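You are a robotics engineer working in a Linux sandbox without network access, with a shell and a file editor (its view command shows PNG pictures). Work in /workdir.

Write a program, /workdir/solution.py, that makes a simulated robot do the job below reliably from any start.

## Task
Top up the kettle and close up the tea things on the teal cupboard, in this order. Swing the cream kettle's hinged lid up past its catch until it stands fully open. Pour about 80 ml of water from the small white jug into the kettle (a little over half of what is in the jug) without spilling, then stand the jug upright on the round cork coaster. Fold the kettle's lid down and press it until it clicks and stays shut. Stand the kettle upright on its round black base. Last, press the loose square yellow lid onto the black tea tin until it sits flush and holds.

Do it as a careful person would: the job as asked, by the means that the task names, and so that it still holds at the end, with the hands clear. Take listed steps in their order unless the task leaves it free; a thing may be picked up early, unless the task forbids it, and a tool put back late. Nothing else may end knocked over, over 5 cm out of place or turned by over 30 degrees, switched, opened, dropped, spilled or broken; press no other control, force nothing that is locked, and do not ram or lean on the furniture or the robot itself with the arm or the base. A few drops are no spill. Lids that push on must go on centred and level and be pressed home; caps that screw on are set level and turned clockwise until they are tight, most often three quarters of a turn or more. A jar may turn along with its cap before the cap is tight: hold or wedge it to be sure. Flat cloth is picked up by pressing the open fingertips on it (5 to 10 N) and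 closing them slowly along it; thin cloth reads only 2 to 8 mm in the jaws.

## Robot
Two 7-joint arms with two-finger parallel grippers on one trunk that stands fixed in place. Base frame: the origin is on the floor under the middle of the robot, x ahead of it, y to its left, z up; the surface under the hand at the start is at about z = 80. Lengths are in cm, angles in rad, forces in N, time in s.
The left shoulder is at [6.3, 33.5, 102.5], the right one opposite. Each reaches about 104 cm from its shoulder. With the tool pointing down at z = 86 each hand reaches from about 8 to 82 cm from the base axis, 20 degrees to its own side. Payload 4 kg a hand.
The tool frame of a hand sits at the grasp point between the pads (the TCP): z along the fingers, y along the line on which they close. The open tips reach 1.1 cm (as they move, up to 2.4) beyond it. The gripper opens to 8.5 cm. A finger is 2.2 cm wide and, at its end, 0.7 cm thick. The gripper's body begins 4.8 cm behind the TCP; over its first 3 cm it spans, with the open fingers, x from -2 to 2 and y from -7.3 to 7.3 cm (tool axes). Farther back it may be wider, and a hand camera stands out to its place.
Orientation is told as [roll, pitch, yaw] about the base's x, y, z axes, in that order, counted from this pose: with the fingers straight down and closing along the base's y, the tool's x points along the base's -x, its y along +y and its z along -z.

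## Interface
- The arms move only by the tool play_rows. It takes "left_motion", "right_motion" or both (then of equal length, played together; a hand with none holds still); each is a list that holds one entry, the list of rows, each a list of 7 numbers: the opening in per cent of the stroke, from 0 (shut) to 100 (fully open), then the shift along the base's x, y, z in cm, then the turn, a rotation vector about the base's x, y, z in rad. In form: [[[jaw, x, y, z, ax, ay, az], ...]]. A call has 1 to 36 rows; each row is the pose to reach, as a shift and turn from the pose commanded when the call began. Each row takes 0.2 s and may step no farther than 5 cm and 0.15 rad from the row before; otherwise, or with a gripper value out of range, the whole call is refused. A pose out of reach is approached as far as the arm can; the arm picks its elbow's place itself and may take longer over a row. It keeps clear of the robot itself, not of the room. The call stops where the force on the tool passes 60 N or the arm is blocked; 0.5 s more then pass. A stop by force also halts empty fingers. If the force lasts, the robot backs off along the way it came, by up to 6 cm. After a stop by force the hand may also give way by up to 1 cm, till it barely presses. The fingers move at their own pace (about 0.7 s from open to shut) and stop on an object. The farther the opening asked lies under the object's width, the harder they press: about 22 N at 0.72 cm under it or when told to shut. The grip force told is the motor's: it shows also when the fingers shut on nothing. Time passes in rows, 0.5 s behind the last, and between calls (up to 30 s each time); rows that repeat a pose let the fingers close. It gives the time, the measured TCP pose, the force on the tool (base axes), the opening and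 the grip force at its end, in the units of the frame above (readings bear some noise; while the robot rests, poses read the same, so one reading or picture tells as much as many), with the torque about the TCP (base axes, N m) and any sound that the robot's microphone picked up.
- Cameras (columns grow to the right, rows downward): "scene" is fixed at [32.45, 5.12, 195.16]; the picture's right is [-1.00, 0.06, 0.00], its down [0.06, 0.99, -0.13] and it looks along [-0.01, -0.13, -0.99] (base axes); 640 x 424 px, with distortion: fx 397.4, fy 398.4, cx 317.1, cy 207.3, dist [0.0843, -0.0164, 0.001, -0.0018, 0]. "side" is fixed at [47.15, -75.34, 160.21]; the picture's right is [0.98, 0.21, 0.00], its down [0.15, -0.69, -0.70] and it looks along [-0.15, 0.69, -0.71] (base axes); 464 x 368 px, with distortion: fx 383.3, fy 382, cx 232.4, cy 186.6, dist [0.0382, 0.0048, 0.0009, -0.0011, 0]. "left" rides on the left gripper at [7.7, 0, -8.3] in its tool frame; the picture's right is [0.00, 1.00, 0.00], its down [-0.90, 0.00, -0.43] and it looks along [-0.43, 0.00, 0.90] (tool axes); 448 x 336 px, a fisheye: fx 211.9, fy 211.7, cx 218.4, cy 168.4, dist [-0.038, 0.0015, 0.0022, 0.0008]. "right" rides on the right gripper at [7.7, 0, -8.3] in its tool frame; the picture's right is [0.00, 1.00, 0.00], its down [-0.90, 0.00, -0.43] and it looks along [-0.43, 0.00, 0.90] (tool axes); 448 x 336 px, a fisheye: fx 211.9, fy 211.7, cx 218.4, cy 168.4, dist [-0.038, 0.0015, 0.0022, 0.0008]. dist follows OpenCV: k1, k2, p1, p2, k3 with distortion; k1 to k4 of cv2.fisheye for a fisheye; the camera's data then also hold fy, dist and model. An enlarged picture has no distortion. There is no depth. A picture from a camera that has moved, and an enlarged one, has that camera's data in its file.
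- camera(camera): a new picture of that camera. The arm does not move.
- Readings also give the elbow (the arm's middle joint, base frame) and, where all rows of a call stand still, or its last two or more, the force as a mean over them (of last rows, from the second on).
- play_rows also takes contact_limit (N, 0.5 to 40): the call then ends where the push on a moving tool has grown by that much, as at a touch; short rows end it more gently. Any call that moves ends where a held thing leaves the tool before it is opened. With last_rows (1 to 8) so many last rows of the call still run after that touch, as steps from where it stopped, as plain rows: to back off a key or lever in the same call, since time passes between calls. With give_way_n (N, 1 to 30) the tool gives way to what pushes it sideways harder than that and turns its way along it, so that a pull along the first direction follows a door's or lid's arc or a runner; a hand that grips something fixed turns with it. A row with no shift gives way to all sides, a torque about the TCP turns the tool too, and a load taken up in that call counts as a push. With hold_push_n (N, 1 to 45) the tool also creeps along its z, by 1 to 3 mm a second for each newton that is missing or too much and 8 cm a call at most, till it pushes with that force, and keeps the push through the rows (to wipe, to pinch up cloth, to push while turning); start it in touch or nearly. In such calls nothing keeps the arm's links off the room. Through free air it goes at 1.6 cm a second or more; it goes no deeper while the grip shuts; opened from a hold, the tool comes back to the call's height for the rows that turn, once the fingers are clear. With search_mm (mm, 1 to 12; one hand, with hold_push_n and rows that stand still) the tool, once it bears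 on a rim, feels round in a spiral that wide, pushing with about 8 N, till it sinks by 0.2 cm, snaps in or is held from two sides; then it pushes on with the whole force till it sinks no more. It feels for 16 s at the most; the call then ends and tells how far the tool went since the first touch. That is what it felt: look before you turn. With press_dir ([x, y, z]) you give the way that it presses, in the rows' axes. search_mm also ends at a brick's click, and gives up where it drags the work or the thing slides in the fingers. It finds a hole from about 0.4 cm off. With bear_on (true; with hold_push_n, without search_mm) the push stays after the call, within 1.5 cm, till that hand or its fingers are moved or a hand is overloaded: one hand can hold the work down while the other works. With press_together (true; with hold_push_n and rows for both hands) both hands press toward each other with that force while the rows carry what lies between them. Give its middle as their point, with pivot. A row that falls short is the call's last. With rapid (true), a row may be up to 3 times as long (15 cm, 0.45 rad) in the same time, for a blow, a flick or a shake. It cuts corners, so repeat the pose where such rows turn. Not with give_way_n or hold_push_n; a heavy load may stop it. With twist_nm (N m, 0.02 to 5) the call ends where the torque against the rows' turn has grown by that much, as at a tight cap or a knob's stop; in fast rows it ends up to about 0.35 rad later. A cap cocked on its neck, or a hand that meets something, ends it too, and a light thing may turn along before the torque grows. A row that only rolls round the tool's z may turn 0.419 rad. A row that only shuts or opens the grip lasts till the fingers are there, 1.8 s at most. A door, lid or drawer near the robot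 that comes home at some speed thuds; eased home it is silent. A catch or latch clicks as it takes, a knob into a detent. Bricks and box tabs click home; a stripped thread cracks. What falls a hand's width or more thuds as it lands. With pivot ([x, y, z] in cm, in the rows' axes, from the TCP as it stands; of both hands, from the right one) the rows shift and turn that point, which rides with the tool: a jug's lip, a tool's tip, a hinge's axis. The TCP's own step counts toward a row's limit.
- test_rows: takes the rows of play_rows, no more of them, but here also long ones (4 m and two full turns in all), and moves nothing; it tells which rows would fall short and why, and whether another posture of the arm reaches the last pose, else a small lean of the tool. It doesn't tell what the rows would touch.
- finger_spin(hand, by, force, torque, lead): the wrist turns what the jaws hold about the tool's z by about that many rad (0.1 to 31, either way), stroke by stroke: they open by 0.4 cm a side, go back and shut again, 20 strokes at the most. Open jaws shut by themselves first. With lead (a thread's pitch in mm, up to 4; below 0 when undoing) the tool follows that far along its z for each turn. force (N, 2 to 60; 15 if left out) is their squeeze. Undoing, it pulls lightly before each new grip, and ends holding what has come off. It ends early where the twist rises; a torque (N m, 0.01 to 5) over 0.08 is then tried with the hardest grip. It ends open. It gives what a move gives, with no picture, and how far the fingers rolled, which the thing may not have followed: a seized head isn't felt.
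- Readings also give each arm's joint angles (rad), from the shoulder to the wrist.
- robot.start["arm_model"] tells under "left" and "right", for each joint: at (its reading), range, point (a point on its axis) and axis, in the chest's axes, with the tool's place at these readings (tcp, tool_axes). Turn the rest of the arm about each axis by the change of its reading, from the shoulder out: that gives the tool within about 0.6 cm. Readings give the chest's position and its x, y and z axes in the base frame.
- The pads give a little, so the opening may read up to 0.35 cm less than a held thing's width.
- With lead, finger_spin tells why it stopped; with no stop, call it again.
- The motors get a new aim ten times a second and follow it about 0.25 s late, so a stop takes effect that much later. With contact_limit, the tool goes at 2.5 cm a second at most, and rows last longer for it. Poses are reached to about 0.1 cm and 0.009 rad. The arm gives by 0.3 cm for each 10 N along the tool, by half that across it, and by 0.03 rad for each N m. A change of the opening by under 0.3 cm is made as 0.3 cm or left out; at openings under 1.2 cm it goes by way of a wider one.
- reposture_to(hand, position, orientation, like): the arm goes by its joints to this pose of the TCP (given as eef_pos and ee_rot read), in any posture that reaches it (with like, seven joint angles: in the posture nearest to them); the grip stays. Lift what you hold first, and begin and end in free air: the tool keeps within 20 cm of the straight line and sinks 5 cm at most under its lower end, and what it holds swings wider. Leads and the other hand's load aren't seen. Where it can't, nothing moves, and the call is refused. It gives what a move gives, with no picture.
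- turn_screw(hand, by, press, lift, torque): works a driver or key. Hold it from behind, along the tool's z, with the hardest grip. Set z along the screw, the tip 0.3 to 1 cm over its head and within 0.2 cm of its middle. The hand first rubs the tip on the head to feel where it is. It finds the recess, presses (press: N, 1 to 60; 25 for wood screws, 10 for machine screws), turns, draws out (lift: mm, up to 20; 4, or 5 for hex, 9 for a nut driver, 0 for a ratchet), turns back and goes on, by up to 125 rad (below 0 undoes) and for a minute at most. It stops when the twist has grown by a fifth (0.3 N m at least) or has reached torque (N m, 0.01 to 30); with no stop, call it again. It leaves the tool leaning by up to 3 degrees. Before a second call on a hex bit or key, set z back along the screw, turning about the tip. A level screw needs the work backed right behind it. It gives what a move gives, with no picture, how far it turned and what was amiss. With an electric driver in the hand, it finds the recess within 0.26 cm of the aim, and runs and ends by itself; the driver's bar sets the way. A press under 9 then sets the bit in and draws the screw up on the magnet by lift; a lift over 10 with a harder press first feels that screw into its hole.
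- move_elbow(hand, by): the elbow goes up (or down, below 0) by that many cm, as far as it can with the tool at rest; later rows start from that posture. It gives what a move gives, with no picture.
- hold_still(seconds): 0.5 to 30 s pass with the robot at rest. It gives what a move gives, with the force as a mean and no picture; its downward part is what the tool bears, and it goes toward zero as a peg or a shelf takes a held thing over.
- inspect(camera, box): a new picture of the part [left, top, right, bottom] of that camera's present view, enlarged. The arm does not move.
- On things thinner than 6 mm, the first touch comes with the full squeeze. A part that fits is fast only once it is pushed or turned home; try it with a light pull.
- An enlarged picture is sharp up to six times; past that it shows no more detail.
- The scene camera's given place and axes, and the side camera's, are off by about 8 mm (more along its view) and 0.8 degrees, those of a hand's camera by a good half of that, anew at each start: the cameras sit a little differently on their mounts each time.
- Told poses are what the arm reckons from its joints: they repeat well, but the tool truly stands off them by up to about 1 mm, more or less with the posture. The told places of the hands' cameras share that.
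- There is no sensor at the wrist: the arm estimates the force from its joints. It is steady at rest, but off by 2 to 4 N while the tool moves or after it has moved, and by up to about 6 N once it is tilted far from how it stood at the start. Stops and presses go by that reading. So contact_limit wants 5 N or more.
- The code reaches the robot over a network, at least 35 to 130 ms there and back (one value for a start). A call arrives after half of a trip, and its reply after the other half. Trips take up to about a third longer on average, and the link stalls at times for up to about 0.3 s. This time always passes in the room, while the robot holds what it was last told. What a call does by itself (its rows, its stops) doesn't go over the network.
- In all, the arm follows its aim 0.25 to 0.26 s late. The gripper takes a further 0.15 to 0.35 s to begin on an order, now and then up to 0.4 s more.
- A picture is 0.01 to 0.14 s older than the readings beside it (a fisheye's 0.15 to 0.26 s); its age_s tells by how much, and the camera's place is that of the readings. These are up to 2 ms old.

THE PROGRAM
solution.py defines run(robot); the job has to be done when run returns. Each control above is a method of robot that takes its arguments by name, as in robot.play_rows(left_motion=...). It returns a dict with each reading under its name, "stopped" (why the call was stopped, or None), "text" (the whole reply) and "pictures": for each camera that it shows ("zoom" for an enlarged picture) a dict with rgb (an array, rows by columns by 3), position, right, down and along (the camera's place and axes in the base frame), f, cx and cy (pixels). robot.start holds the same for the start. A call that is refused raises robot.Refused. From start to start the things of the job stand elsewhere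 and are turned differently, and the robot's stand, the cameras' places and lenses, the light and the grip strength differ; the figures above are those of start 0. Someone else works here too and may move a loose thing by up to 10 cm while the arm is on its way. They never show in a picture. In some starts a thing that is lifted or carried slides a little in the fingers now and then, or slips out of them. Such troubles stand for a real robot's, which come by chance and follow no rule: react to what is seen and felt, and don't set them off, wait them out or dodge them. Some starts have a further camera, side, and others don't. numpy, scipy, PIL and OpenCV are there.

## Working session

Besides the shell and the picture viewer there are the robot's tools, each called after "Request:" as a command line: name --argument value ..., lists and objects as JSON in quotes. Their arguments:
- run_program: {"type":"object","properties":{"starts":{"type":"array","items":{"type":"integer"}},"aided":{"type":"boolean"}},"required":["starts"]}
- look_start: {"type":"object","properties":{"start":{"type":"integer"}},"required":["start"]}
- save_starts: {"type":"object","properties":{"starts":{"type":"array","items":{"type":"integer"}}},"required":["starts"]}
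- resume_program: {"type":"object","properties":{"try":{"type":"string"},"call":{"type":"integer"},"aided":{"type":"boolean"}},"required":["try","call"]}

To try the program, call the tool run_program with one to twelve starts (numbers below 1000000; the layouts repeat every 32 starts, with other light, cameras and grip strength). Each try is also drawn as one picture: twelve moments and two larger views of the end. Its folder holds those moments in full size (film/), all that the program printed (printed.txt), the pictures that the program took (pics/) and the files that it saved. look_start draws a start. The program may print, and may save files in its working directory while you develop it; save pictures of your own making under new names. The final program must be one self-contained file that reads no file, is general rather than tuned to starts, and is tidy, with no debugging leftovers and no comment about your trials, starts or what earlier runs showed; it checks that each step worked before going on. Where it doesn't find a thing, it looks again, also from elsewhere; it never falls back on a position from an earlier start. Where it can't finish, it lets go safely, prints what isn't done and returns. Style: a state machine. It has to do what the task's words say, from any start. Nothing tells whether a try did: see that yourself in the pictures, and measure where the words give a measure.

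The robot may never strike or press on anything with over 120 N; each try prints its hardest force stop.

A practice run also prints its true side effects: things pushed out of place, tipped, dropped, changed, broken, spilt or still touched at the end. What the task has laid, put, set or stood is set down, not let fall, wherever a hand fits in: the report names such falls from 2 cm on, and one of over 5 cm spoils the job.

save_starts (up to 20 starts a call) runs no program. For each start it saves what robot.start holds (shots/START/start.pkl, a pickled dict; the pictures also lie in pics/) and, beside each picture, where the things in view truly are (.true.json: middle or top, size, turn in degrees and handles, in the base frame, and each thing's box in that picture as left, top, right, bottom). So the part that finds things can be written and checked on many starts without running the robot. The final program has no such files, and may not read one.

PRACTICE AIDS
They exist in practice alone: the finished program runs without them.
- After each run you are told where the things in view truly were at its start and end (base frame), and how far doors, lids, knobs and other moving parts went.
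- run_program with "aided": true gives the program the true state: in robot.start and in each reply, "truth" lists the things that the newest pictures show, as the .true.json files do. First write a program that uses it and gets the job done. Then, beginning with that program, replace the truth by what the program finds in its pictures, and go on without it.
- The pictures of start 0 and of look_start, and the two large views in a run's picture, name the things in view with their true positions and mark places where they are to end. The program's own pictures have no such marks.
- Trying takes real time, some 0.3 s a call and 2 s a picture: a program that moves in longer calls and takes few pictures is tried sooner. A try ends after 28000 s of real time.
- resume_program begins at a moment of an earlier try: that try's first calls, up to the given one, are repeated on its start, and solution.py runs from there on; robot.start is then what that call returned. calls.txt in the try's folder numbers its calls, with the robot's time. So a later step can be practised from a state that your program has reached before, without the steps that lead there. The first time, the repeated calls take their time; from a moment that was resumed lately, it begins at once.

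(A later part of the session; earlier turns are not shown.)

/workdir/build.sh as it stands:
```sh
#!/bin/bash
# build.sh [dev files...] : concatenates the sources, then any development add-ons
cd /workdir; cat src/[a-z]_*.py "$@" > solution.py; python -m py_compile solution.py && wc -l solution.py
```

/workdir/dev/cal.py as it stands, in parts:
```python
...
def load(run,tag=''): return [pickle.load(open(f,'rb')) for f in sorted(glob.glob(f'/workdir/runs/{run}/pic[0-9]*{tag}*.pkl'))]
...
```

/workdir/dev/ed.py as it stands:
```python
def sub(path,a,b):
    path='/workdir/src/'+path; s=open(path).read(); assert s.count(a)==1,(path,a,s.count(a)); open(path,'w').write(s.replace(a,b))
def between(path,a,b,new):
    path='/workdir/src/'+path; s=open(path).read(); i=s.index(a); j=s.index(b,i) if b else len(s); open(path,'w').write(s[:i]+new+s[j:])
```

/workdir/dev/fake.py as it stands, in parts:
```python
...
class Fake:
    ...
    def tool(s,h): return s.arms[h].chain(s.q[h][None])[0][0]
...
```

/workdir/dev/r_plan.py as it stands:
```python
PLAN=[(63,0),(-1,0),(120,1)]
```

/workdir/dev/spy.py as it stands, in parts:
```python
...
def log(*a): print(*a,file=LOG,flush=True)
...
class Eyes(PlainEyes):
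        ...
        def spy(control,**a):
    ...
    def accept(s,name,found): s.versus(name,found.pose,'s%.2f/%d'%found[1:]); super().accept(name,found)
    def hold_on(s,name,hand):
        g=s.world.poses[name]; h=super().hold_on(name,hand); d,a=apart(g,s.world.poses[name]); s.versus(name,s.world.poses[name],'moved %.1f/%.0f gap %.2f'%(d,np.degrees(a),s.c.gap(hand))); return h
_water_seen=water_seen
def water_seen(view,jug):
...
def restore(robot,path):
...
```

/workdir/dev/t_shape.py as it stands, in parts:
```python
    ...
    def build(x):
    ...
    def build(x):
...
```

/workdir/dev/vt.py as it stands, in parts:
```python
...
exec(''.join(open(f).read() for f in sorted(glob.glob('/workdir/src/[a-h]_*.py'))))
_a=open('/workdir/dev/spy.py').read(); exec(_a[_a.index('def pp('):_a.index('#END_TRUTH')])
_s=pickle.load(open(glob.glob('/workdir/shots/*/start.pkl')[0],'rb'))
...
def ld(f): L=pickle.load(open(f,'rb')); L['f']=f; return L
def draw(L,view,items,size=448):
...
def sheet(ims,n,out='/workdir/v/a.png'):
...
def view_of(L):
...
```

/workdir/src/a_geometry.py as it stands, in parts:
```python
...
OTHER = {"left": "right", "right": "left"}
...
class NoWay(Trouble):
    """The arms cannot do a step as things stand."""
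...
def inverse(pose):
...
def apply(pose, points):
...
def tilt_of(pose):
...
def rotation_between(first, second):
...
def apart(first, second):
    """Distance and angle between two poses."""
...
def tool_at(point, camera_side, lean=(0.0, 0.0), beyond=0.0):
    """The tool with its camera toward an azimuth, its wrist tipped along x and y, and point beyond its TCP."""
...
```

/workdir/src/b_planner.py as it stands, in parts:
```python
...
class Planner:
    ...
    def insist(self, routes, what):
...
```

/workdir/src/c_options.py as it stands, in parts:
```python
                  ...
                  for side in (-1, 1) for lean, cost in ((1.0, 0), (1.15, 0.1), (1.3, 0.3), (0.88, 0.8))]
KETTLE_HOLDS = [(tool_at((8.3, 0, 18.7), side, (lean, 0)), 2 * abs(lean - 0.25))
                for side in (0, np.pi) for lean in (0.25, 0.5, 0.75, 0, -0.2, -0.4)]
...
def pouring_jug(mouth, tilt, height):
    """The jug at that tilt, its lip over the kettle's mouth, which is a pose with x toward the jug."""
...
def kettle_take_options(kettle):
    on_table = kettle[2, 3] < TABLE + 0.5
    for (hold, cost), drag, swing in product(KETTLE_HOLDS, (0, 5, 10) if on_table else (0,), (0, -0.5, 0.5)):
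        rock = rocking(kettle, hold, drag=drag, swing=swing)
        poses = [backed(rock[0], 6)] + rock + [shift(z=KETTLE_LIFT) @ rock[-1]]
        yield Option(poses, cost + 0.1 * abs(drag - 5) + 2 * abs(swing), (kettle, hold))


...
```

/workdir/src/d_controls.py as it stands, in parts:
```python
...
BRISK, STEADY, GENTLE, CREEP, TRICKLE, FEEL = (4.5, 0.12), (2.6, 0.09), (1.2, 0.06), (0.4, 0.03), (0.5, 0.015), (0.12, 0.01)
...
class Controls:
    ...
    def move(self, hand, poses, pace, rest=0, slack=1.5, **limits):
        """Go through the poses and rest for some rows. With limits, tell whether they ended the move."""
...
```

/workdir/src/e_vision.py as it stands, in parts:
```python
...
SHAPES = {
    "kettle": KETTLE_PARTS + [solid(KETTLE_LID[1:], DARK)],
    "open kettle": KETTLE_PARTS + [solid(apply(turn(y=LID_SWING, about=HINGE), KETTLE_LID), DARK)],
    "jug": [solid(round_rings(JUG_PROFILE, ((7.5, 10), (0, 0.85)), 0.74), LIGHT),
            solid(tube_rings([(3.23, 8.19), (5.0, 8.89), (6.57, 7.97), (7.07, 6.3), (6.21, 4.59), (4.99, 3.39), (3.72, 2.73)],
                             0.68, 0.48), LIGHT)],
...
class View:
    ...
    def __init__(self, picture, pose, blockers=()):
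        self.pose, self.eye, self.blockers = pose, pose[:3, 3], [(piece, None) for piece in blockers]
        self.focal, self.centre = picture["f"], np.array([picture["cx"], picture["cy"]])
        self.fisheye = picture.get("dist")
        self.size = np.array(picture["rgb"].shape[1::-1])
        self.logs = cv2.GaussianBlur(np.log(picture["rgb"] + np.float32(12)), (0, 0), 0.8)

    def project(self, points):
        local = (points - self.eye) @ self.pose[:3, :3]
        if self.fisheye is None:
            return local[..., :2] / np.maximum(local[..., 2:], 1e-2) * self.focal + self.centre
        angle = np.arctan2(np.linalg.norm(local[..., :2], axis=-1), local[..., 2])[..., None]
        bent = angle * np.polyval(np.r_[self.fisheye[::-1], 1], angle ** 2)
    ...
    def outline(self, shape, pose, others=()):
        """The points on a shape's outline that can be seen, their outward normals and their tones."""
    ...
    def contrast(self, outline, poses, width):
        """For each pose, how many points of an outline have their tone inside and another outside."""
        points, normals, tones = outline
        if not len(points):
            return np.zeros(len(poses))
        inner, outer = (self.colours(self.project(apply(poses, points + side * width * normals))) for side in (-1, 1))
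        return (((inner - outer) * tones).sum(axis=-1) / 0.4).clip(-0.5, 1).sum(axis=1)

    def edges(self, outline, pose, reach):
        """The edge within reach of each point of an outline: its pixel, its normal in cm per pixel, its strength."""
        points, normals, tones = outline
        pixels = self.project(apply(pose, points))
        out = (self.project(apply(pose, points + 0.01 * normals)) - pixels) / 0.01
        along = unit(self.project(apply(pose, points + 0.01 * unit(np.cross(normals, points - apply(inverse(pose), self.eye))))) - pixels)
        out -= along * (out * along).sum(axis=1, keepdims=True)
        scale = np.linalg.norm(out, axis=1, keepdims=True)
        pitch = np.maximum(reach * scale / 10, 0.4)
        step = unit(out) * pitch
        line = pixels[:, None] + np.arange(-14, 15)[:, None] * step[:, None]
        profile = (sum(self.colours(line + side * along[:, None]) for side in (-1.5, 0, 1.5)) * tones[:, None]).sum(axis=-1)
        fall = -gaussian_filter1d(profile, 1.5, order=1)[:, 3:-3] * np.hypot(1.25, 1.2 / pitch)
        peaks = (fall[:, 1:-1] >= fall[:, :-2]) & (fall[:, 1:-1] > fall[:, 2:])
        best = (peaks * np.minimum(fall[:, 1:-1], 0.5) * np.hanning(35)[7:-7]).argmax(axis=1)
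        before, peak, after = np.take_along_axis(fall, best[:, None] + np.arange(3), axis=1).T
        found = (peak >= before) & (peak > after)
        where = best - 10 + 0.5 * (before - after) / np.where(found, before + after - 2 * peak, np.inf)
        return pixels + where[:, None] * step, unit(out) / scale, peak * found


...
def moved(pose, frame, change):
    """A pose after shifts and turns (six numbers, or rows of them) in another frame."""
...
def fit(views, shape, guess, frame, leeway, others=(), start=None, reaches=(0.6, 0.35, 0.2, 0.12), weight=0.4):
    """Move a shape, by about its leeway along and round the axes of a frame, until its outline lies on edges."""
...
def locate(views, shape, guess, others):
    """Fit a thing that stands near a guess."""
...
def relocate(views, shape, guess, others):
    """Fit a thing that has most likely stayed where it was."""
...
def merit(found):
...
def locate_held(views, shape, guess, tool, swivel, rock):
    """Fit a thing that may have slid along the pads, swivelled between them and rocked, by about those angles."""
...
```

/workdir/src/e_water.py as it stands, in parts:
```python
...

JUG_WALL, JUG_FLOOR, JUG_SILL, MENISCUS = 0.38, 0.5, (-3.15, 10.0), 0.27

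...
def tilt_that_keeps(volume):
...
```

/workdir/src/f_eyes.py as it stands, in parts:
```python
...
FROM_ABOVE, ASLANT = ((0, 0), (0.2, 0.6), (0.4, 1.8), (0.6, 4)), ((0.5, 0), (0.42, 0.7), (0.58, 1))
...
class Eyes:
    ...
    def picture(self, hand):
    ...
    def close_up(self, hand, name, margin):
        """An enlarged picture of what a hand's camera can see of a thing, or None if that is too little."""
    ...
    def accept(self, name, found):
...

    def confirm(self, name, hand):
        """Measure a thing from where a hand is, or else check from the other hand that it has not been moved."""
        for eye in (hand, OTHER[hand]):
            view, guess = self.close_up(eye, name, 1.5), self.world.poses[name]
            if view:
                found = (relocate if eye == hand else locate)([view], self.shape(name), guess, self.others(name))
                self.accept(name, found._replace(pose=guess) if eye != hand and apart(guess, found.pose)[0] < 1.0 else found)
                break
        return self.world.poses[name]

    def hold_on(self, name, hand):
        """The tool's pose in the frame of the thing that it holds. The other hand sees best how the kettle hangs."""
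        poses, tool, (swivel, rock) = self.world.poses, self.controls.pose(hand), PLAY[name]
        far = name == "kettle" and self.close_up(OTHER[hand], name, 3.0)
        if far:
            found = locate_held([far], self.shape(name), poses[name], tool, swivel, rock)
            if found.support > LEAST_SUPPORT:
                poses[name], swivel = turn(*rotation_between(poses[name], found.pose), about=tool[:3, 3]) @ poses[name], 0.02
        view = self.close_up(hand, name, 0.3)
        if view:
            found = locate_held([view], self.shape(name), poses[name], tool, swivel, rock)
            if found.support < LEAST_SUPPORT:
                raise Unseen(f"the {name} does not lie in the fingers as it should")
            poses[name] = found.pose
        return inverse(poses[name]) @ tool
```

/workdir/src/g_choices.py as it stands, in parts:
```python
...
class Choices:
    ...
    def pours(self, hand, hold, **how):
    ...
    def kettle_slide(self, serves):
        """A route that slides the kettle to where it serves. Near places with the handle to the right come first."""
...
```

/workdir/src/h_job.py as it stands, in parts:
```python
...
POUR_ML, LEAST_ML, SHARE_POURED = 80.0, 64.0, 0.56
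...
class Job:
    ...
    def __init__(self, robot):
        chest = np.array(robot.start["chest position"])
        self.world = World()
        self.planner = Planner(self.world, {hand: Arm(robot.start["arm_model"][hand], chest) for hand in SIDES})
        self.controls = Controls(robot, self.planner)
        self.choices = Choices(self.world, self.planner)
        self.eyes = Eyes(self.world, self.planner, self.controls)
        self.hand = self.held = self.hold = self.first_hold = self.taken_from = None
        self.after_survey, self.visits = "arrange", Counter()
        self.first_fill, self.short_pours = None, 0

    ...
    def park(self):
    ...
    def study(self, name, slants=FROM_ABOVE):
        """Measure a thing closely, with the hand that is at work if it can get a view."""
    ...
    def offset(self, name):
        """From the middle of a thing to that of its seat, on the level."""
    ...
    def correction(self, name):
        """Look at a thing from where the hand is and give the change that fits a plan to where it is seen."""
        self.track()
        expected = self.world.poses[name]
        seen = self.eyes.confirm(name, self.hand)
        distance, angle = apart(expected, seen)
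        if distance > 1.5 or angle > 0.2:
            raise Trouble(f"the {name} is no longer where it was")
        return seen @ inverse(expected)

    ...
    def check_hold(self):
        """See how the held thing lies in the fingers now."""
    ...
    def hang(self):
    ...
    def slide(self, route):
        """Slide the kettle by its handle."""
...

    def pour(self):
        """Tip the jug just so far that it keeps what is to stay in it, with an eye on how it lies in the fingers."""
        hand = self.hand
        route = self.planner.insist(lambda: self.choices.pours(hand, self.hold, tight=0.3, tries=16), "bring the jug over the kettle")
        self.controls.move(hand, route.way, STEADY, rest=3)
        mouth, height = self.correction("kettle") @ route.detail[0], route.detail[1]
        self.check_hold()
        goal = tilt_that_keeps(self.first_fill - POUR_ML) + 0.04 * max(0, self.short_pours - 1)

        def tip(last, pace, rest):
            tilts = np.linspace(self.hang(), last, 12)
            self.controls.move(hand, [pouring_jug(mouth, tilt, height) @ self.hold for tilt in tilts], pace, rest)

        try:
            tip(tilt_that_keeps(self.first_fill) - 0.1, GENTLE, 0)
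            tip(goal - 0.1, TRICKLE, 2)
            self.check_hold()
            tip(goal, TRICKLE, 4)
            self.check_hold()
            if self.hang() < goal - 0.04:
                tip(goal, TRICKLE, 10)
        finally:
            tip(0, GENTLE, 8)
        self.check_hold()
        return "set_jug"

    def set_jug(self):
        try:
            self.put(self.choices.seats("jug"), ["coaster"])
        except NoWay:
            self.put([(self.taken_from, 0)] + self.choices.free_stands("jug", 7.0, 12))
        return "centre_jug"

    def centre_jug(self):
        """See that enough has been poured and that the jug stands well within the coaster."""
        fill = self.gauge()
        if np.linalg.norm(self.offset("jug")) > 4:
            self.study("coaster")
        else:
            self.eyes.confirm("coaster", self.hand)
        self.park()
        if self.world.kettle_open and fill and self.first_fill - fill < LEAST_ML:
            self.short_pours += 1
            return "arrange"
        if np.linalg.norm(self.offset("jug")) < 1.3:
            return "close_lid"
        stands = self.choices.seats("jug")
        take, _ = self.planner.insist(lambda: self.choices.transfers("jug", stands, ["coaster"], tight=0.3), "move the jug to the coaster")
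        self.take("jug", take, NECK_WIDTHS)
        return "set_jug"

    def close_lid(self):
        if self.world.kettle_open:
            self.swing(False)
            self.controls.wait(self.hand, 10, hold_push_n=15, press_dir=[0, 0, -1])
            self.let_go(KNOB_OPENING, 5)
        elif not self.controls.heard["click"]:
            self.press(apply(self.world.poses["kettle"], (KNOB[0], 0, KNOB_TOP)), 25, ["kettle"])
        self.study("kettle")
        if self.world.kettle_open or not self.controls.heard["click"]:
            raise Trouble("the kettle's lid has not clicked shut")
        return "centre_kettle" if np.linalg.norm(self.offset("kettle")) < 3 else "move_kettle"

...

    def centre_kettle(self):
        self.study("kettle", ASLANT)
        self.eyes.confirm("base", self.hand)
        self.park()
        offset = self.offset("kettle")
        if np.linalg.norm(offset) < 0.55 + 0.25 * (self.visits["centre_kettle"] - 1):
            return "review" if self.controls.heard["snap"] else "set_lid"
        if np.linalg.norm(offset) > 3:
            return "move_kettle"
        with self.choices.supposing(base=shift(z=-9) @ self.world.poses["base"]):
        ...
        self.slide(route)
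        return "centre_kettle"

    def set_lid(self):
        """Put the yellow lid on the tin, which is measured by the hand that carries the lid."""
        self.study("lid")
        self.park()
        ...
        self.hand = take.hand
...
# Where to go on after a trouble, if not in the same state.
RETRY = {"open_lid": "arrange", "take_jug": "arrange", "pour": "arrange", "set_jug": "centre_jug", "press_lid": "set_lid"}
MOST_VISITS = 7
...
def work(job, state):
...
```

View /workdir/v/a.png

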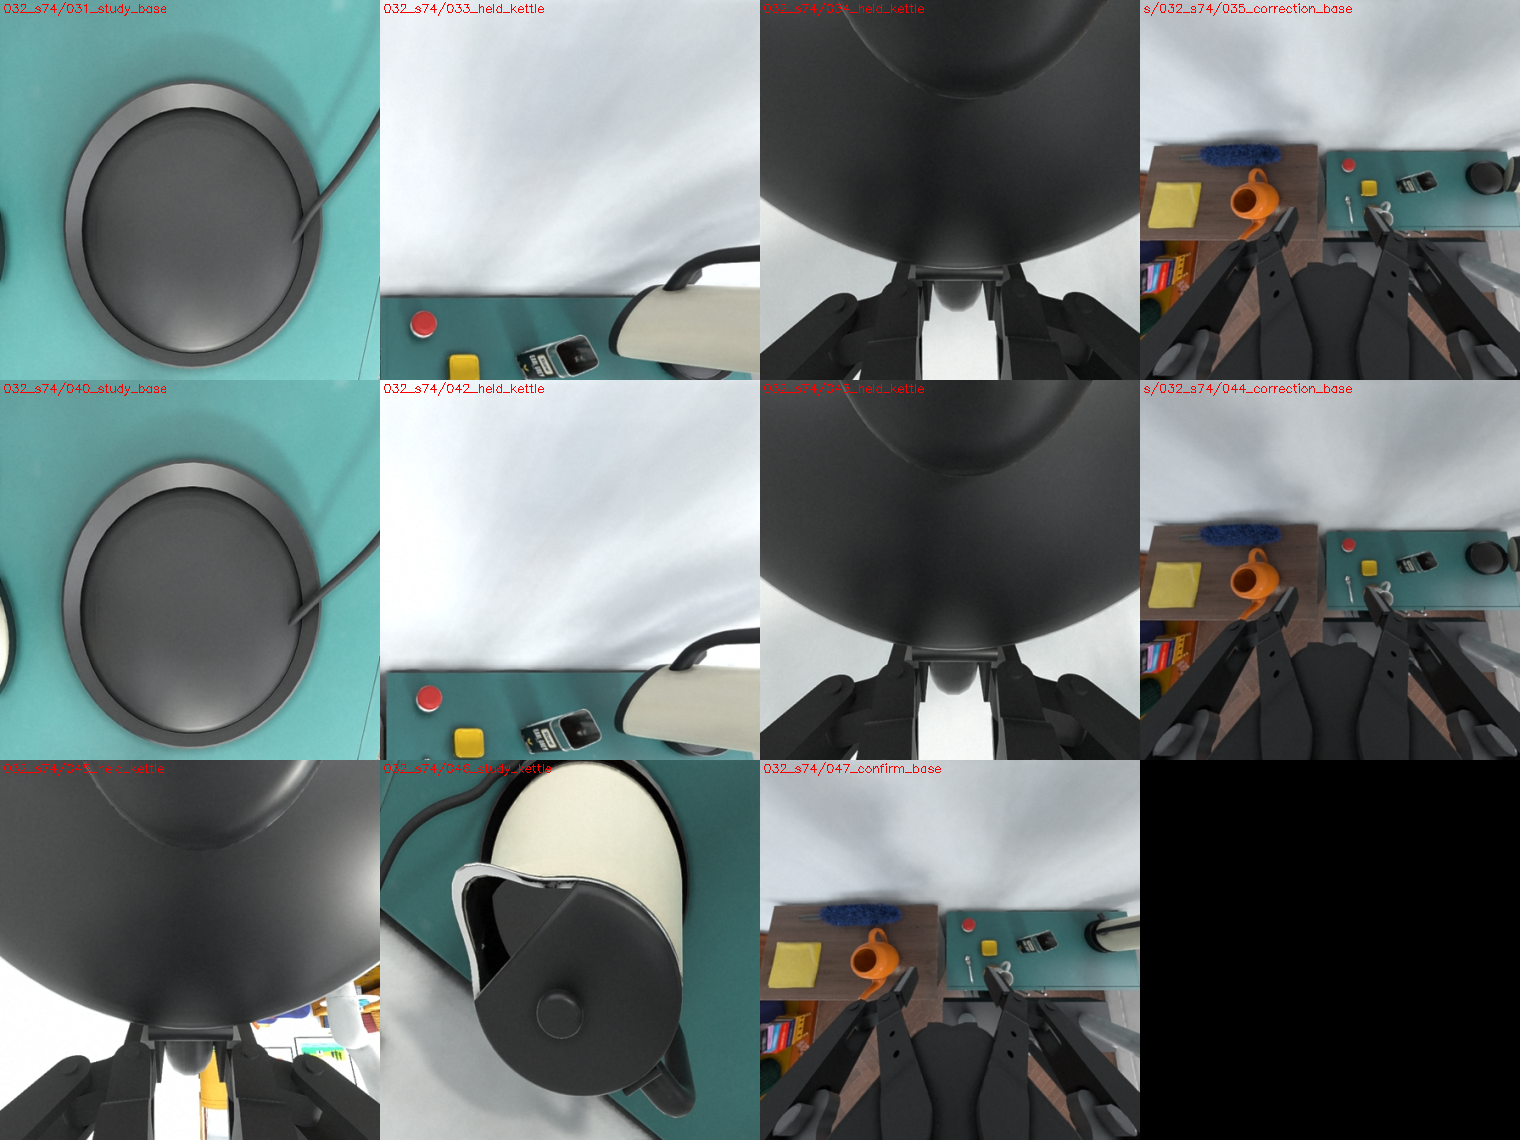

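```bash
cd /workdir; python - <<'E'
exec(open('/workdir/dev/vt.py').read())
for f in ('032_start74/pic035_correction_base','032_start74/pic033_held_kettle','032_start80/pic034_correction_base','032_start67/pic037_confirm_base'):
    L=ld('/workdir/runs/'+f+'.pkl'); print({k:(v.shape if k=='rgb' else v) for k,v in L['pic'].items()}); print((L['tools'][L['cam']]@L['mount'])[:3].T)
for n in (126,155,183):
    S=pickle.load(open('/workdir/runs/032_start82/state%03d.pkl'%n,'rb'))
for n in (142,170,205):
    S=pickle.load(open('/workdir/runs/032_start82/state%03d.pkl'%n,'rb')); print(S['job']['first_hold'][:3], S['job']['hold'][:3,3],S['readings']['right_gripper_force'])
E
sed -n 130,143p runs/032_start82/calls.txt; ls runs/032_start82/pics | sed -n 70,90p | tr '\n' ' '; grep -n "gripper_force" -r runs/032_start82/*.txt | head -3
```

```text
{'position': array([ 40.33,  42.01, 127.27]), 'right': array([-0., -1., -0.]), 'down': array([-0.99,  0.  , -0.1 ]), 'along': array([ 0.1 ,  0.  , -0.99]), 'f': 104.5, 'cx': 223.8, 'cy': 223.8, 'age_s': 0.168, 'rgb': (448, 448, 3)}
[[ -0.    -1.     0.  ]
 [ -0.99   0.    -0.1 ]
 [  0.1   -0.    -0.99]
 [ 40.38  42.13 126.73]]
{'position': array([ 40.33,  42.02, 127.27]), 'right': array([-0., -1., -0.]), 'down': array([-0.99,  0.  , -0.1 ]), 'along': array([ 0.1 ,  0.  , -0.99]), 'f': 205.0, 'cx': 8.2, 'cy': 439.4, 'age_s': 0.182, 'rgb': (448, 448, 3)}
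[[ -0.    -1.     0.  ]
 [ -0.99   0.    -0.1 ]
 [  0.1   -0.    -0.99]
 [ 40.38  42.14 126.73]]
{'position': array([ 40.14,  41.93, 127.26]), 'right': array([-0., -1., -0.]), 'down': array([-0.99,  0.  , -0.11]), 'along': array([ 0.11,  0.  , -0.99]), 'f': 203.3, 'cx': 11.9, 'cy': 435.8, 'age_s': 0.169, 'rgb': (448, 448, 3)}
[[ -0.01  -1.    -0.  ]
 [ -0.99   0.01  -0.11]
 [  0.11   0.    -0.99]
 [ 40.29  42.44 127.57]]
{'position': array([ 40.33,  42.03, 127.28]), 'right': array([ 0., -1.,  0.]), 'down': array([-0.99, -0.  , -0.1 ]), 'along': array([ 0.1 , -0.  , -0.99]), 'f': 215.8, 'cx': -14.9, 'cy': 462.6, 'age_s': 0.16, 'rgb': (448, 448, 3)}
[[  0.    -1.     0.  ]
 [ -1.    -0.    -0.1 ]
 [  0.1   -0.    -1.  ]
 [ 40.21  41.95 126.7 ]]
[[ 1.  -0.   0.   8.3]
 [-0.  -1.   0.   0. ]
 [ 0.   0.  -1.  18.7]] [ 8.3  0.  18.7] 0.0
[[ 1.  -0.   0.   8.3]
 [-0.  -1.   0.   0. ]
 [ 0.   0.  -1.  18.7]] [ 8.3  0.  18.7] 0.0
[[ 1.  -0.   0.   8.3]
 [-0.  -1.   0.   0. ]
 [ 0.   0.  -1.  18.7]] [ 8.26  0.01 18.99] 0.0
130 313.3 s reposture_to
131 314.5 s play_rows
132 320.8 s play_rows
133 320.9 s inspect
134 322.4 s play_rows
135 325.7 s play_rows
136 327.7 s play_rows
137 329.4 s play_rows
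138 331.4 s play_rows
139 333.6 s play_rows
140 338.3 s play_rows
141 339.9 s reposture_to
142 341.9 s play_rows
143 343.1 s play_rows
131_zoom.png 132_zoom.json 132_zoom.png 138_zoom.json 138_zoom.png 139_zoom.json 139_zoom.png 144_zoom.json 144_zoom.png 155_zoom.json 155_zoom.png 157_zoom.json 157_zoom.png 162_zoom.json 162_zoom.png 177_left.json 177_left.png 180_left.json 180_left.png 182_right.json 182_right.png 
```

```bash
cd /workdir; for s in 67 72 74 76 80 82; do grep -A6 "^pour" runs/032_start$s/log.txt | grep held | cut -c1-130; done; python - <<'E'
exec(open('/workdir/dev/vt.py').read())
ims=[]
for f in sorted(glob.glob(f'/workdir/runs/032_*/pic*held_jug.pkl')):
    L=ld(f)
    if L['state']=='pour' and tilt_of(L['guess'])>1:
        v=view_of(L); tool=L['tools'][L['cam']]; G=L['guess']; lee=np.array([.5,.2,.5,.1,.1,.1])
        a=fit([v],SHAPES['jug'],G,tool,lee,(),G,(0.4, 0.3, 0.2, 0.12)); b=locate_held([v],SHAPES['jug'],G,tool,.1,.1)
        print(f[14:40],['%.2f/%d m%.2f %s'%(r.support,r.count,merit(r),np.degrees(tool[:3,:3].T@rotation_between(G,r.pose))) for r in(a,b)])
        ims.append(draw(L,v,[(apply(r.pose,v.outline(SHAPES['jug'],r.pose)[0]),c) for r,c in((a,(0,255,0)),(b,(0,0,255)))],400))
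sheet(ims,4)
E
```

```text
   019 l held_jug (58.5 -5.0 102.2 y30 t1) moved 0.1/1 gap 7.07 err [ 0.03 -0.07 -0.03] y-0 true tilt 1
   020 l held_jug (61.6 -2.8 104.5 y22 t65) moved 0.1/4 gap 7.07 err [ 0.18 -0.14 -0.16] y-9 true tilt 65 !!
   021 l held_jug (61.5 -2.8 105.7 y30 t71) moved 0.0/0 gap 7.07 err [ 0.15 -0.12 -0.12] y-10 true tilt 70 !!
   022 l held_jug (58.1 -4.6 102.2 y34 t1) moved 0.2/3 gap 7.07 err [0.02 0.   0.01] y0 true tilt 0
   021 l held_jug (45.9 -19.7 102.2 y-161 t0) moved 0.0/0 gap 7.13 err [ 0.18 -0.06  0.08] y-0 true tilt 0
   022 l held_jug (42.2 -20.6 104.6 y-158 t64) moved 0.0/2 gap 7.13 err [ 0.14 -0.05  0.04] y3 true tilt 64
   023 l held_jug (42.5 -21.4 105.5 y-157 t70) moved 0.7/5 gap 7.13 err [ 0.39 -0.47  0.02] y9 true tilt 70 !!
   024 l held_jug (45.6 -18.8 102.1 y-165 t4) moved 0.7/5 gap 7.13 err [ 0.12 -0.01  0.15] y-0 true tilt 4
   021 l held_jug (48.1 -24.9 102.2 y-122 t0) moved 0.0/0 gap 7.05 err [0.02 0.03 0.05] y0 true tilt 0
   022 l held_jug (45.9 -28.0 105.9 y-123 t64) moved 0.1/1 gap 7.05 err [ 0.03  0.05 -0.01] y-1 true tilt 65
   023 l held_jug (45.9 -28.1 107.2 y-123 t71) moved 0.0/0 gap 7.05 err [0.   0.1  0.01] y-1 true tilt 71
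   024 l held_jug (47.7 -24.9 101.6 y-122 t1) moved 0.6/1 gap 6.84 err [ 0.02  0.05 -0.02] y-1 true tilt 1
   021 l held_jug (54.7 -11.6 102.2 y-134 t0) moved 0.0/0 gap 7.08 err [-0.04 -0.    0.02] y-1 true tilt 1
   022 l held_jug (52.0 -14.4 104.6 y-133 t65) moved 0.1/1 gap 7.08 err [-0.05 -0.01  0.03] y-1 true tilt 65
   023 l held_jug (52.0 -14.5 105.7 y-132 t72) moved 0.3/1 gap 7.08 err [-0.13  0.05  0.02] y-0 true tilt 71
   024 l held_jug (55.1 -11.8 102.4 y-133 t3) moved 0.4/3 gap 7.08 err [ 0.06  0.   -0.02] y0 true tilt 3
   021 l held_jug (31.4 -4.3 102.2 y159 t0) moved 0.0/0 gap 7.08 err [0.04 0.04 0.09] y-0 true tilt 1
   022 l held_jug (27.8 -3.1 104.4 y160 t64) moved 0.0/0 gap 7.08 err [-0.02 -0.   -0.02] y-0 true tilt 64
   023 l held_jug (27.8 -3.1 105.6 y157 t71) moved 0.0/0 gap 7.08 err [ 0.03 -0.05  0.08] y-2 true tilt 71
   024 l held_jug (31.4 -4.4 102.2 y160 t1) moved 0.0/0 gap 7.08 err [ 0.07 -0.01 -0.01] y-0 true tilt 0
   021 r held_jug (50.8 -14.6 102.2 y171 t0) moved 0.0/0 gap 7.00 err [ 0.07 -0.04 -0.02] y0 true tilt 0
   022 r held_jug (46.9 -13.8 103.1 y170 t65) moved 0.0/0 gap 7.00 err [ 0.02 -0.03  0.02] y0 true tilt 65
   023 r held_jug (47.0 -13.9 104.1 y169 t71) moved 0.0/0 gap 7.00 err [ 0.06  0.05 -0.02] y1 true tilt 71
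   024 r held_jug (50.4 -14.7 101.7 y168 t3) moved 0.6/3 gap 6.79 err [0.03 0.02 0.07] y0 true tilt 3
032_start67/pic020_held_ju ['0.42/61 m1.45 [-1.89 -0.97  1.38]', '0.45/60 m1.52 [-3.1  -0.14  2.1 ]']
032_start67/pic021_held_ju ['0.36/62 m1.26 [-0.04 -0.02  0.04]', '0.38/61 m1.30 [0.22 0.08 0.02]']
032_start72/pic022_held_ju ['0.41/63 m1.42 [ 1.32 -0.01 -0.77]', '0.42/64 m1.46 [ 1.32 -0.05 -0.78]']
032_start72/pic023_held_ju ['0.34/65 m1.18 [-1.41  1.16 -0.1 ]', '0.37/63 m1.28 [ 2.17  3.93 -0.33]']
032_start74/pic022_held_ju ['0.37/70 m1.33 [-0.04 -0.4   0.34]', '0.41/69 m1.44 [ 0.03 -0.39  0.56]']
032_start74/pic023_held_ju ['0.44/68 m1.56 [-0.19 -0.29 -0.05]', '0.46/67 m1.64 [-0.14 -0.14 -0.06]']
032_start76/pic022_held_ju ['0.56/60 m1.90 [ 0.05 -0.5  -0.02]', '0.60/62 m2.06 [ 0.04 -1.25  0.09]']
032_start76/pic023_held_ju ['0.50/63 m1.72 [-0.35 -0.58  0.13]', '0.51/61 m1.75 [-0.21 -1.34 -0.59]']
032_start80/pic022_held_ju ['0.54/62 m1.87 [ 0.01 -0.09  0.22]', '0.56/60 m1.90 [-0.03 -0.02  0.2 ]']
032_start80/pic023_held_ju ['0.56/62 m1.92 [-0.3   0.1   0.09]', '0.56/62 m1.92 [-0.3   0.09  0.09]']
032_start82/pic022_held_ju ['0.73/74 m2.67 [ 0.27  0.   -0.01]', '0.75/72 m2.70 [ 0.23  0.01 -0.02]']
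032_start82/pic023_held_ju ['0.72/73 m2.61 [-0.01  0.01 -0.05]', '0.72/74 m2.64 [-0.02  0.01 -0.03]']
```

View /workdir/v/a.png

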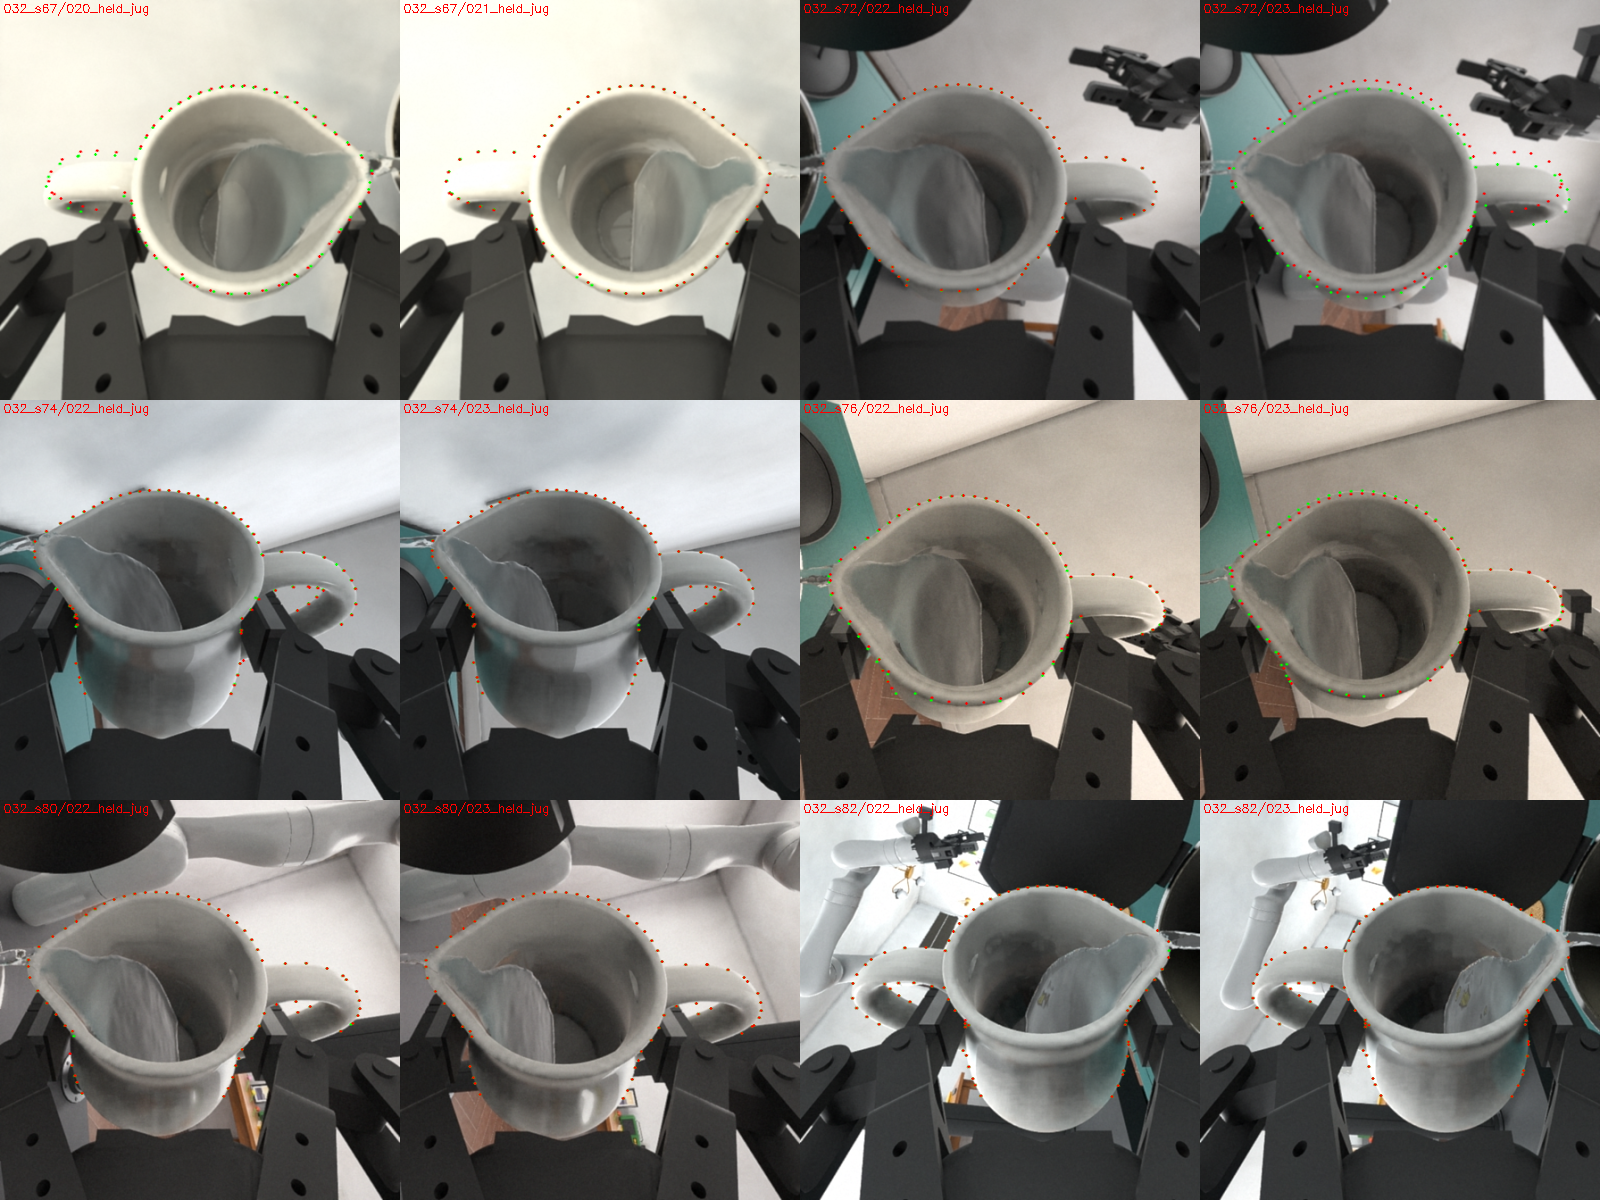

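```bash
cd /workdir; python - <<'E'
exec(open('/workdir/dev/ed.py').read())
v='e_vision.py'
sub(v,'''        self.logs = cv2.GaussianBlur(np.log(picture["rgb"] + np.float32(12)), (0, 0), 0.8)
''','''        self.logs = cv2.GaussianBlur(np.log(picture["rgb"] + np.float32(12)), (0, 0), 0.8)
        self.any_backdrop = False

    def standing_out(self, contrast):
        """Against a backdrop that may be lighter or darker than the thing, a contrast counts either way."""
        return abs(contrast) if self.any_backdrop else contrast
''')
sub(v,"return (((inner - outer) * tones).sum(axis=-1) / 0.4)","return (self.standing_out(((inner - outer) * tones).sum(axis=-1)) / 0.4)")
sub(v,"fall = -gaussian_filter1d(profile, 1.5, order=1)[:, 3:-3] *","fall = self.standing_out(-gaussian_filter1d(profile, 1.5, order=1)[:, 3:-3]) *")
E
cat > dev/x8.py <<'E'
exec(open('/workdir/dev/vt.py').read())
ims=[]
for f in sorted(glob.glob(f'/workdir/runs/032_*/pic*held_jug.pkl')):
    L=ld(f)
    if L['state']!='pour': continue
    tool=L['tools'][L['cam']]; v=view_of(L)
    if tilt_of(L['guess'])<1: hold=inverse(locate_held([v],SHAPES['jug'],L['guess'],tool,.1,.1).pose)@tool; continue
    G=tool@inverse(hold); lee=np.array([.5,.2,.5,.1,.1,.1]); out=[]
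    for v.any_backdrop in (False,True):
        out+=[fit([v],SHAPES['jug'],G,tool,lee,(),G,(0.4, 0.3, 0.2, 0.12)),locate_held([v],SHAPES['jug'],G,tool,.1,.1)]
    # a made-up slip
    H=moved(G,tool,[.4,0,-.3,.08,.06,-.05]); out.append(locate_held([v],SHAPES['jug'],H,tool,.1,.1))
    print(f[18:32],' | '.join('%.2f d%.1f a%.1f t%+.1f'%(r.support,apart(G,r.pose)[0],np.degrees(apart(G,r.pose)[1]),np.degrees(tilt_of(r.pose)-tilt_of(G))) for r in out))
E
OMP_NUM_THREADS=1 python dev/x8.py
```

```text
start67/pic020 0.42 d0.1 a2.5 t+0.1 | 0.45 d0.1 a3.7 t+0.1 | 0.66 d0.5 a2.2 t+2.0 | 0.66 d0.5 a2.2 t+2.0 | 0.61 d0.4 a9.0 t+1.7
start67/pic021 0.34 d0.0 a2.5 t-0.1 | 0.38 d0.1 a3.8 t-0.1 | 0.60 d0.4 a1.7 t+1.5 | 0.63 d0.4 a1.3 t+0.6 | 0.56 d0.3 a11.5 t+2.1
start72/pic022 0.41 d0.0 a1.5 t-0.0 | 0.42 d0.0 a1.5 t-0.0 | 0.64 d0.1 a1.0 t+0.6 | 0.64 d0.1 a1.0 t+0.6 | 0.64 d0.2 a2.6 t-1.1
start72/pic023 0.35 d0.2 a1.0 t+0.5 | 0.35 d0.3 a1.5 t-1.0 | 0.71 d0.3 a1.5 t-0.8 | 0.71 d0.3 a1.5 t-0.8 | 0.63 d0.3 a2.8 t-0.9
start74/pic022 0.37 d0.1 a0.5 t-0.3 | 0.41 d0.1 a0.7 t-0.5 | 0.89 d0.0 a0.6 t-0.0 | 0.89 d0.0 a0.6 t+0.0 | 0.89 d0.0 a0.6 t-0.1
start74/pic023 0.44 d0.1 a0.8 t-0.4 | 0.44 d0.1 a0.8 t-0.4 | 0.89 d0.1 a0.5 t-0.0 | 0.90 d0.1 a0.5 t-0.0 | 0.90 d0.1 a0.5 t-0.0
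start76/pic022 0.56 d0.1 a0.5 t-0.0 | 0.60 d0.1 a1.3 t-0.1 | 0.73 d0.5 a2.3 t+0.7 | 0.73 d0.5 a2.3 t+0.7 | 0.66 d0.4 a5.9 t+0.6
start76/pic023 0.51 d0.2 a1.6 t-0.1 | 0.53 d0.2 a1.6 t-0.2 | 0.79 d0.5 a2.3 t+0.6 | 0.79 d0.5 a2.3 t+0.6 | 0.76 d0.2 a3.8 t+0.7
start80/pic022 0.54 d0.0 a0.2 t-0.2 | 0.56 d0.0 a0.2 t-0.2 | 0.88 d0.1 a0.5 t-0.3 | 0.88 d0.1 a0.5 t-0.3 | 0.68 d0.5 a7.3 t+4.2
start80/pic023 0.55 d0.0 a0.4 t-0.1 | 0.56 d0.0 a0.4 t-0.1 | 0.85 d0.1 a0.3 t-0.1 | 0.85 d0.1 a0.3 t-0.1 | 0.68 d0.3 a3.4 t+1.6
start82/pic022 0.73 d0.0 a0.3 t+0.1 | 0.75 d0.0 a0.2 t+0.0 | 0.92 d0.0 a0.4 t+0.2 | 0.93 d0.0 a0.4 t+0.2 | 0.93 d0.0 a0.2 t+0.1
start82/pic023 0.73 d0.0 a0.2 t+0.0 | 0.72 d0.0 a0.2 t+0.0 | 0.87 d0.0 a0.4 t-0.0 | 0.91 d0.0 a0.3 t+0.0 | 0.90 d0.0 a0.5 t+0.1
```

```bash
cd /workdir; python - <<'E'
exec(open('/workdir/dev/ed.py').read())
v='e_vision.py'
sub(v,'''        self.any_backdrop = False

    def standing_out(self, contrast):
        """Against a backdrop that may be lighter or darker than the thing, a contrast counts either way."""
        return abs(contrast) if self.any_backdrop else contrast
''','')
sub(v,"return (self.standing_out(((inner - outer) * tones).sum(axis=-1)) / 0.4)","return (((inner - outer) * tones).sum(axis=-1) / 0.4)")
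sub(v,"fall = self.standing_out(-gaussian_filter1d(profile, 1.5, order=1)[:, 3:-3]) *","fall = -gaussian_filter1d(profile, 1.5, order=1)[:, 3:-3] *")
sub('e_water.py','(-3.15, 10.0)','(-3.08, 10.0)')
j='h_job.py'
between(j,'    def pour(self):','    def set_jug','''    def pour(self):
        """Tip the jug just so far that it keeps what is to stay in it. If it shifts in the fingers, begin again."""
        hand = self.hand
        route = self.planner.insist(lambda: self.choices.pours(hand, self.hold, tight=0.3, tries=16), "bring the jug over the kettle")
        self.controls.move(hand, route.way, STEADY, rest=3)
        mouth, height = self.correction("kettle") @ route.detail[0], route.detail[1]
        self.check_hold()
        onset, gap = tilt_that_keeps(self.first_fill), self.controls.gap(hand)
        goal = tilt_that_keeps(self.first_fill - POUR_ML) + 0.04 * max(0, self.short_pours - 1)

        def tip(last, pace, rest):
            """Tip the jug, and tell whether the fingers are still as far apart as before."""
            tilts = np.linspace(self.hang(), last, 12)
            self.controls.move(hand, [pouring_jug(mouth, tilt, height) @ self.hold for tilt in tilts], pace, rest)
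            return abs(self.controls.gap(hand) - gap) < 0.06

        try:
            steady = tip(onset - 0.1, GENTLE, 0) and tip(goal - 0.1, TRICKLE, 4) and tip(goal, TRICKLE, 20)
        finally:
            tip(0, GENTLE, 8)
        self.check_hold()
        return "set_jug" if steady else "pour"

''')
between(j,'    def centre_kettle(self):','    def set_lid','''    def check_kettle(self):
        """See how the kettle stands. Its weight on a taut cord can pull the base aside; then it is set down anew."""
        self.study("kettle", ASLANT)
        if not self.eyes.confirm("base", self.hand):
            self.study("base", ASLANT)
        self.park()
        if np.linalg.norm(self.offset("kettle")) > min(0.3 + 0.4 * self.visits["check_kettle"], 1.6):
            return "move_kettle"
        return "review" if self.controls.heard["snap"] else "set_lid"

''')
s=open('/workdir/src/'+j).read().replace('centre_kettle','check_kettle').replace('centre_jug','check_jug'); open('/workdir/src/'+j,'w').write(s)
sub(j,'''        seen = self.eyes.confirm(name, self.hand)
        distance''','''        self.eyes.confirm(name, self.hand)
        seen = self.world.poses[name]
        distance''')
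sub(j,'''        if np.linalg.norm(self.offset("jug")) > 4:
            self.study("coaster")
        else:
            self.eyes.confirm("coaster", self.hand)
''','''        if np.linalg.norm(self.offset("jug")) > 4 or not self.eyes.confirm("coaster", self.hand):
            self.study("coaster")
''')
between('f_eyes.py','    def confirm(self','    def hold_on','''    def confirm(self, name, hand):
        """Measure a thing from where a hand is, and tell whether it could. If not, the other hand checks that it is still there."""
        shape, guess, others = self.shape(name), self.world.poses[name], self.others(name)
        view = self.close_up(hand, name, 1.5)
        if view:
            self.accept(name, relocate([view], shape, guess, others))
            return True
        view = self.close_up(OTHER[hand], name, 1.5)
        if view:
            self.accept(name, locate([view], shape, guess, others)._replace(pose=guess))
        return False

''')
sub('c_options.py','''KETTLE_HOLDS = [(tool_at((8.3, 0, 18.7), side, (lean, 0))''','''KETTLE_HOLDS = [(tool_at((8.3, 0, 18.3 if abs(lean) < 0.3 else 18.7), side, (lean, 0))''')
s=open('dev/spy.py').read()
s=s.replace("""    def hold_on(s,name,hand):
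        g=s.world.poses[name]; h=super().hold_on(name,hand);""","""    def hold_on(s,name,hand):
        g=s.world.poses[name]; SUP.clear(); h=super().hold_on(name,hand);""").replace("'moved %.1f/%.0f gap %.2f'%(d,np.degrees(a),s.c.gap(hand))","'moved %.1f/%.0f gap %.2f s%s'%(d,np.degrees(a),s.c.gap(hand),'+'.join(SUP))")
s=s.replace("_water_seen=water_seen","""SUP=[]; _locate_held=locate_held
def locate_held(*a):
    r=_locate_held(*a); SUP.append('%.2f/%d'%r[1:]); return r
_water_seen=water_seen""")
open('dev/spy.py','w').write(s)
E
grep -n "def move_kettle" -A22 src/h_job.py; grep -n "supposing(base\|def slides" src/*.py
```

```text
288:    def move_kettle(self):
289-        on_table = self.world.poses["kettle"][2, 3] < TABLE + 0.5
290-        if on_table:
291-            self.study("base")
292-        self.park()
293-        stands = self.choices.seats("kettle")
294-
295-        def transfers():
296-            return self.choices.transfers("kettle", stands, ["base"], tight=0.3)
297-
298-        def easy():
299-            return any(take.cost + put.cost < 6 + 3 * self.planner.effort for take, put in transfers())
300-
301-        pair = self.planner.search(transfers)
302-        if not pair or on_table and pair[0].cost + pair[1].cost > 5 + 5 * self.visits["move_kettle"]:
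303-            self.slide(self.planner.insist(lambda: self.choices.kettle_slide(easy), "bring the kettle within reach"))
304-            self.study("kettle")
305-            return "move_kettle"
306-        self.take("kettle", pair[0], HANDLE_WIDTHS)
307-        self.put(stands, ["base"])
308-        return "check_kettle"
309-
310-    def check_kettle(self):
src/g_choices.py:138:    def slides(self, stands):
```

```bash
cd /workdir; python - <<'E'
exec(open('/workdir/dev/ed.py').read())
j='h_job.py'
sub(j,'''        if not pair or on_table and pair[0].cost + pair[1].cost > 5 + 5 * self.visits["move_kettle"]:
            self.slide(self.planner.insist(lambda: self.choices.kettle_slide(easy), "bring the kettle within reach"))
            self.study("kettle")
            return "move_kettle"
''','''        if on_table and (not pair or pair[0].cost + pair[1].cost > 5 + 5 * self.visits["move_kettle"]):
            self.slide(self.planner.insist(lambda: self.choices.kettle_slide(easy), "bring the kettle within reach"))
            self.study("kettle")
            return "move_kettle"
        if not pair:
            raise NoWay("found no way to lift the kettle")
''')
sub(j,'''        if np.linalg.norm(self.offset("kettle")) > min(0.3 + 0.4 * self.visits["check_kettle"], 1.6):
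            return "move_kettle"''','''        distance = np.linalg.norm(self.offset("kettle"))
        if distance > 0.7 + 0.4 * self.near_misses:
            self.near_misses += distance < 4
            return "move_kettle"''')
sub(j,'self.first_fill, self.short_pours = None, 0','self.first_fill, self.short_pours, self.near_misses = None, 0, 0')
sub(j,'"press_lid": "set_lid"}','"move_kettle": "check_kettle",\n         "press_lid": "set_lid"}')
sub('c_options.py','''product(KETTLE_HOLDS, (0, 5, 10) if on_table else (0,), (0, -0.5, 0.5))''','''product(KETTLE_HOLDS, *(((0, 5, 10), (0, -0.5, 0.5)) if on_table else ((0,), (0,))))''')
E
cat > dev/r_go.py <<'E'
def run(robot):
    job,state=restore(robot,STATE); state={'centre_kettle':'check_kettle','centre_jug':'check_jug'}.get(state,state)
    job.near_misses=getattr(job,'near_misses',0)
    for n in STOP: setattr(job,n,lambda:'done')
    work(job,state)
E
cat > dev/go.sh <<'E'
#!/bin/bash
# go.sh RUN CALL [stop states...] : build a resume test
cd /workdir; r=$1; c=$(printf %03d $2); shift; shift
echo "STATE='/workdir/runs/$r/state$c.pkl'; STOP='$*'.split()" > dev/r_plan.py; ./build.sh dev/spy.py dev/r_plan.py dev/r_go.py
E
chmod +x dev/go.sh; dev/go.sh 032_start72 110 set_lid
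```

```text
1776 solution.py
```

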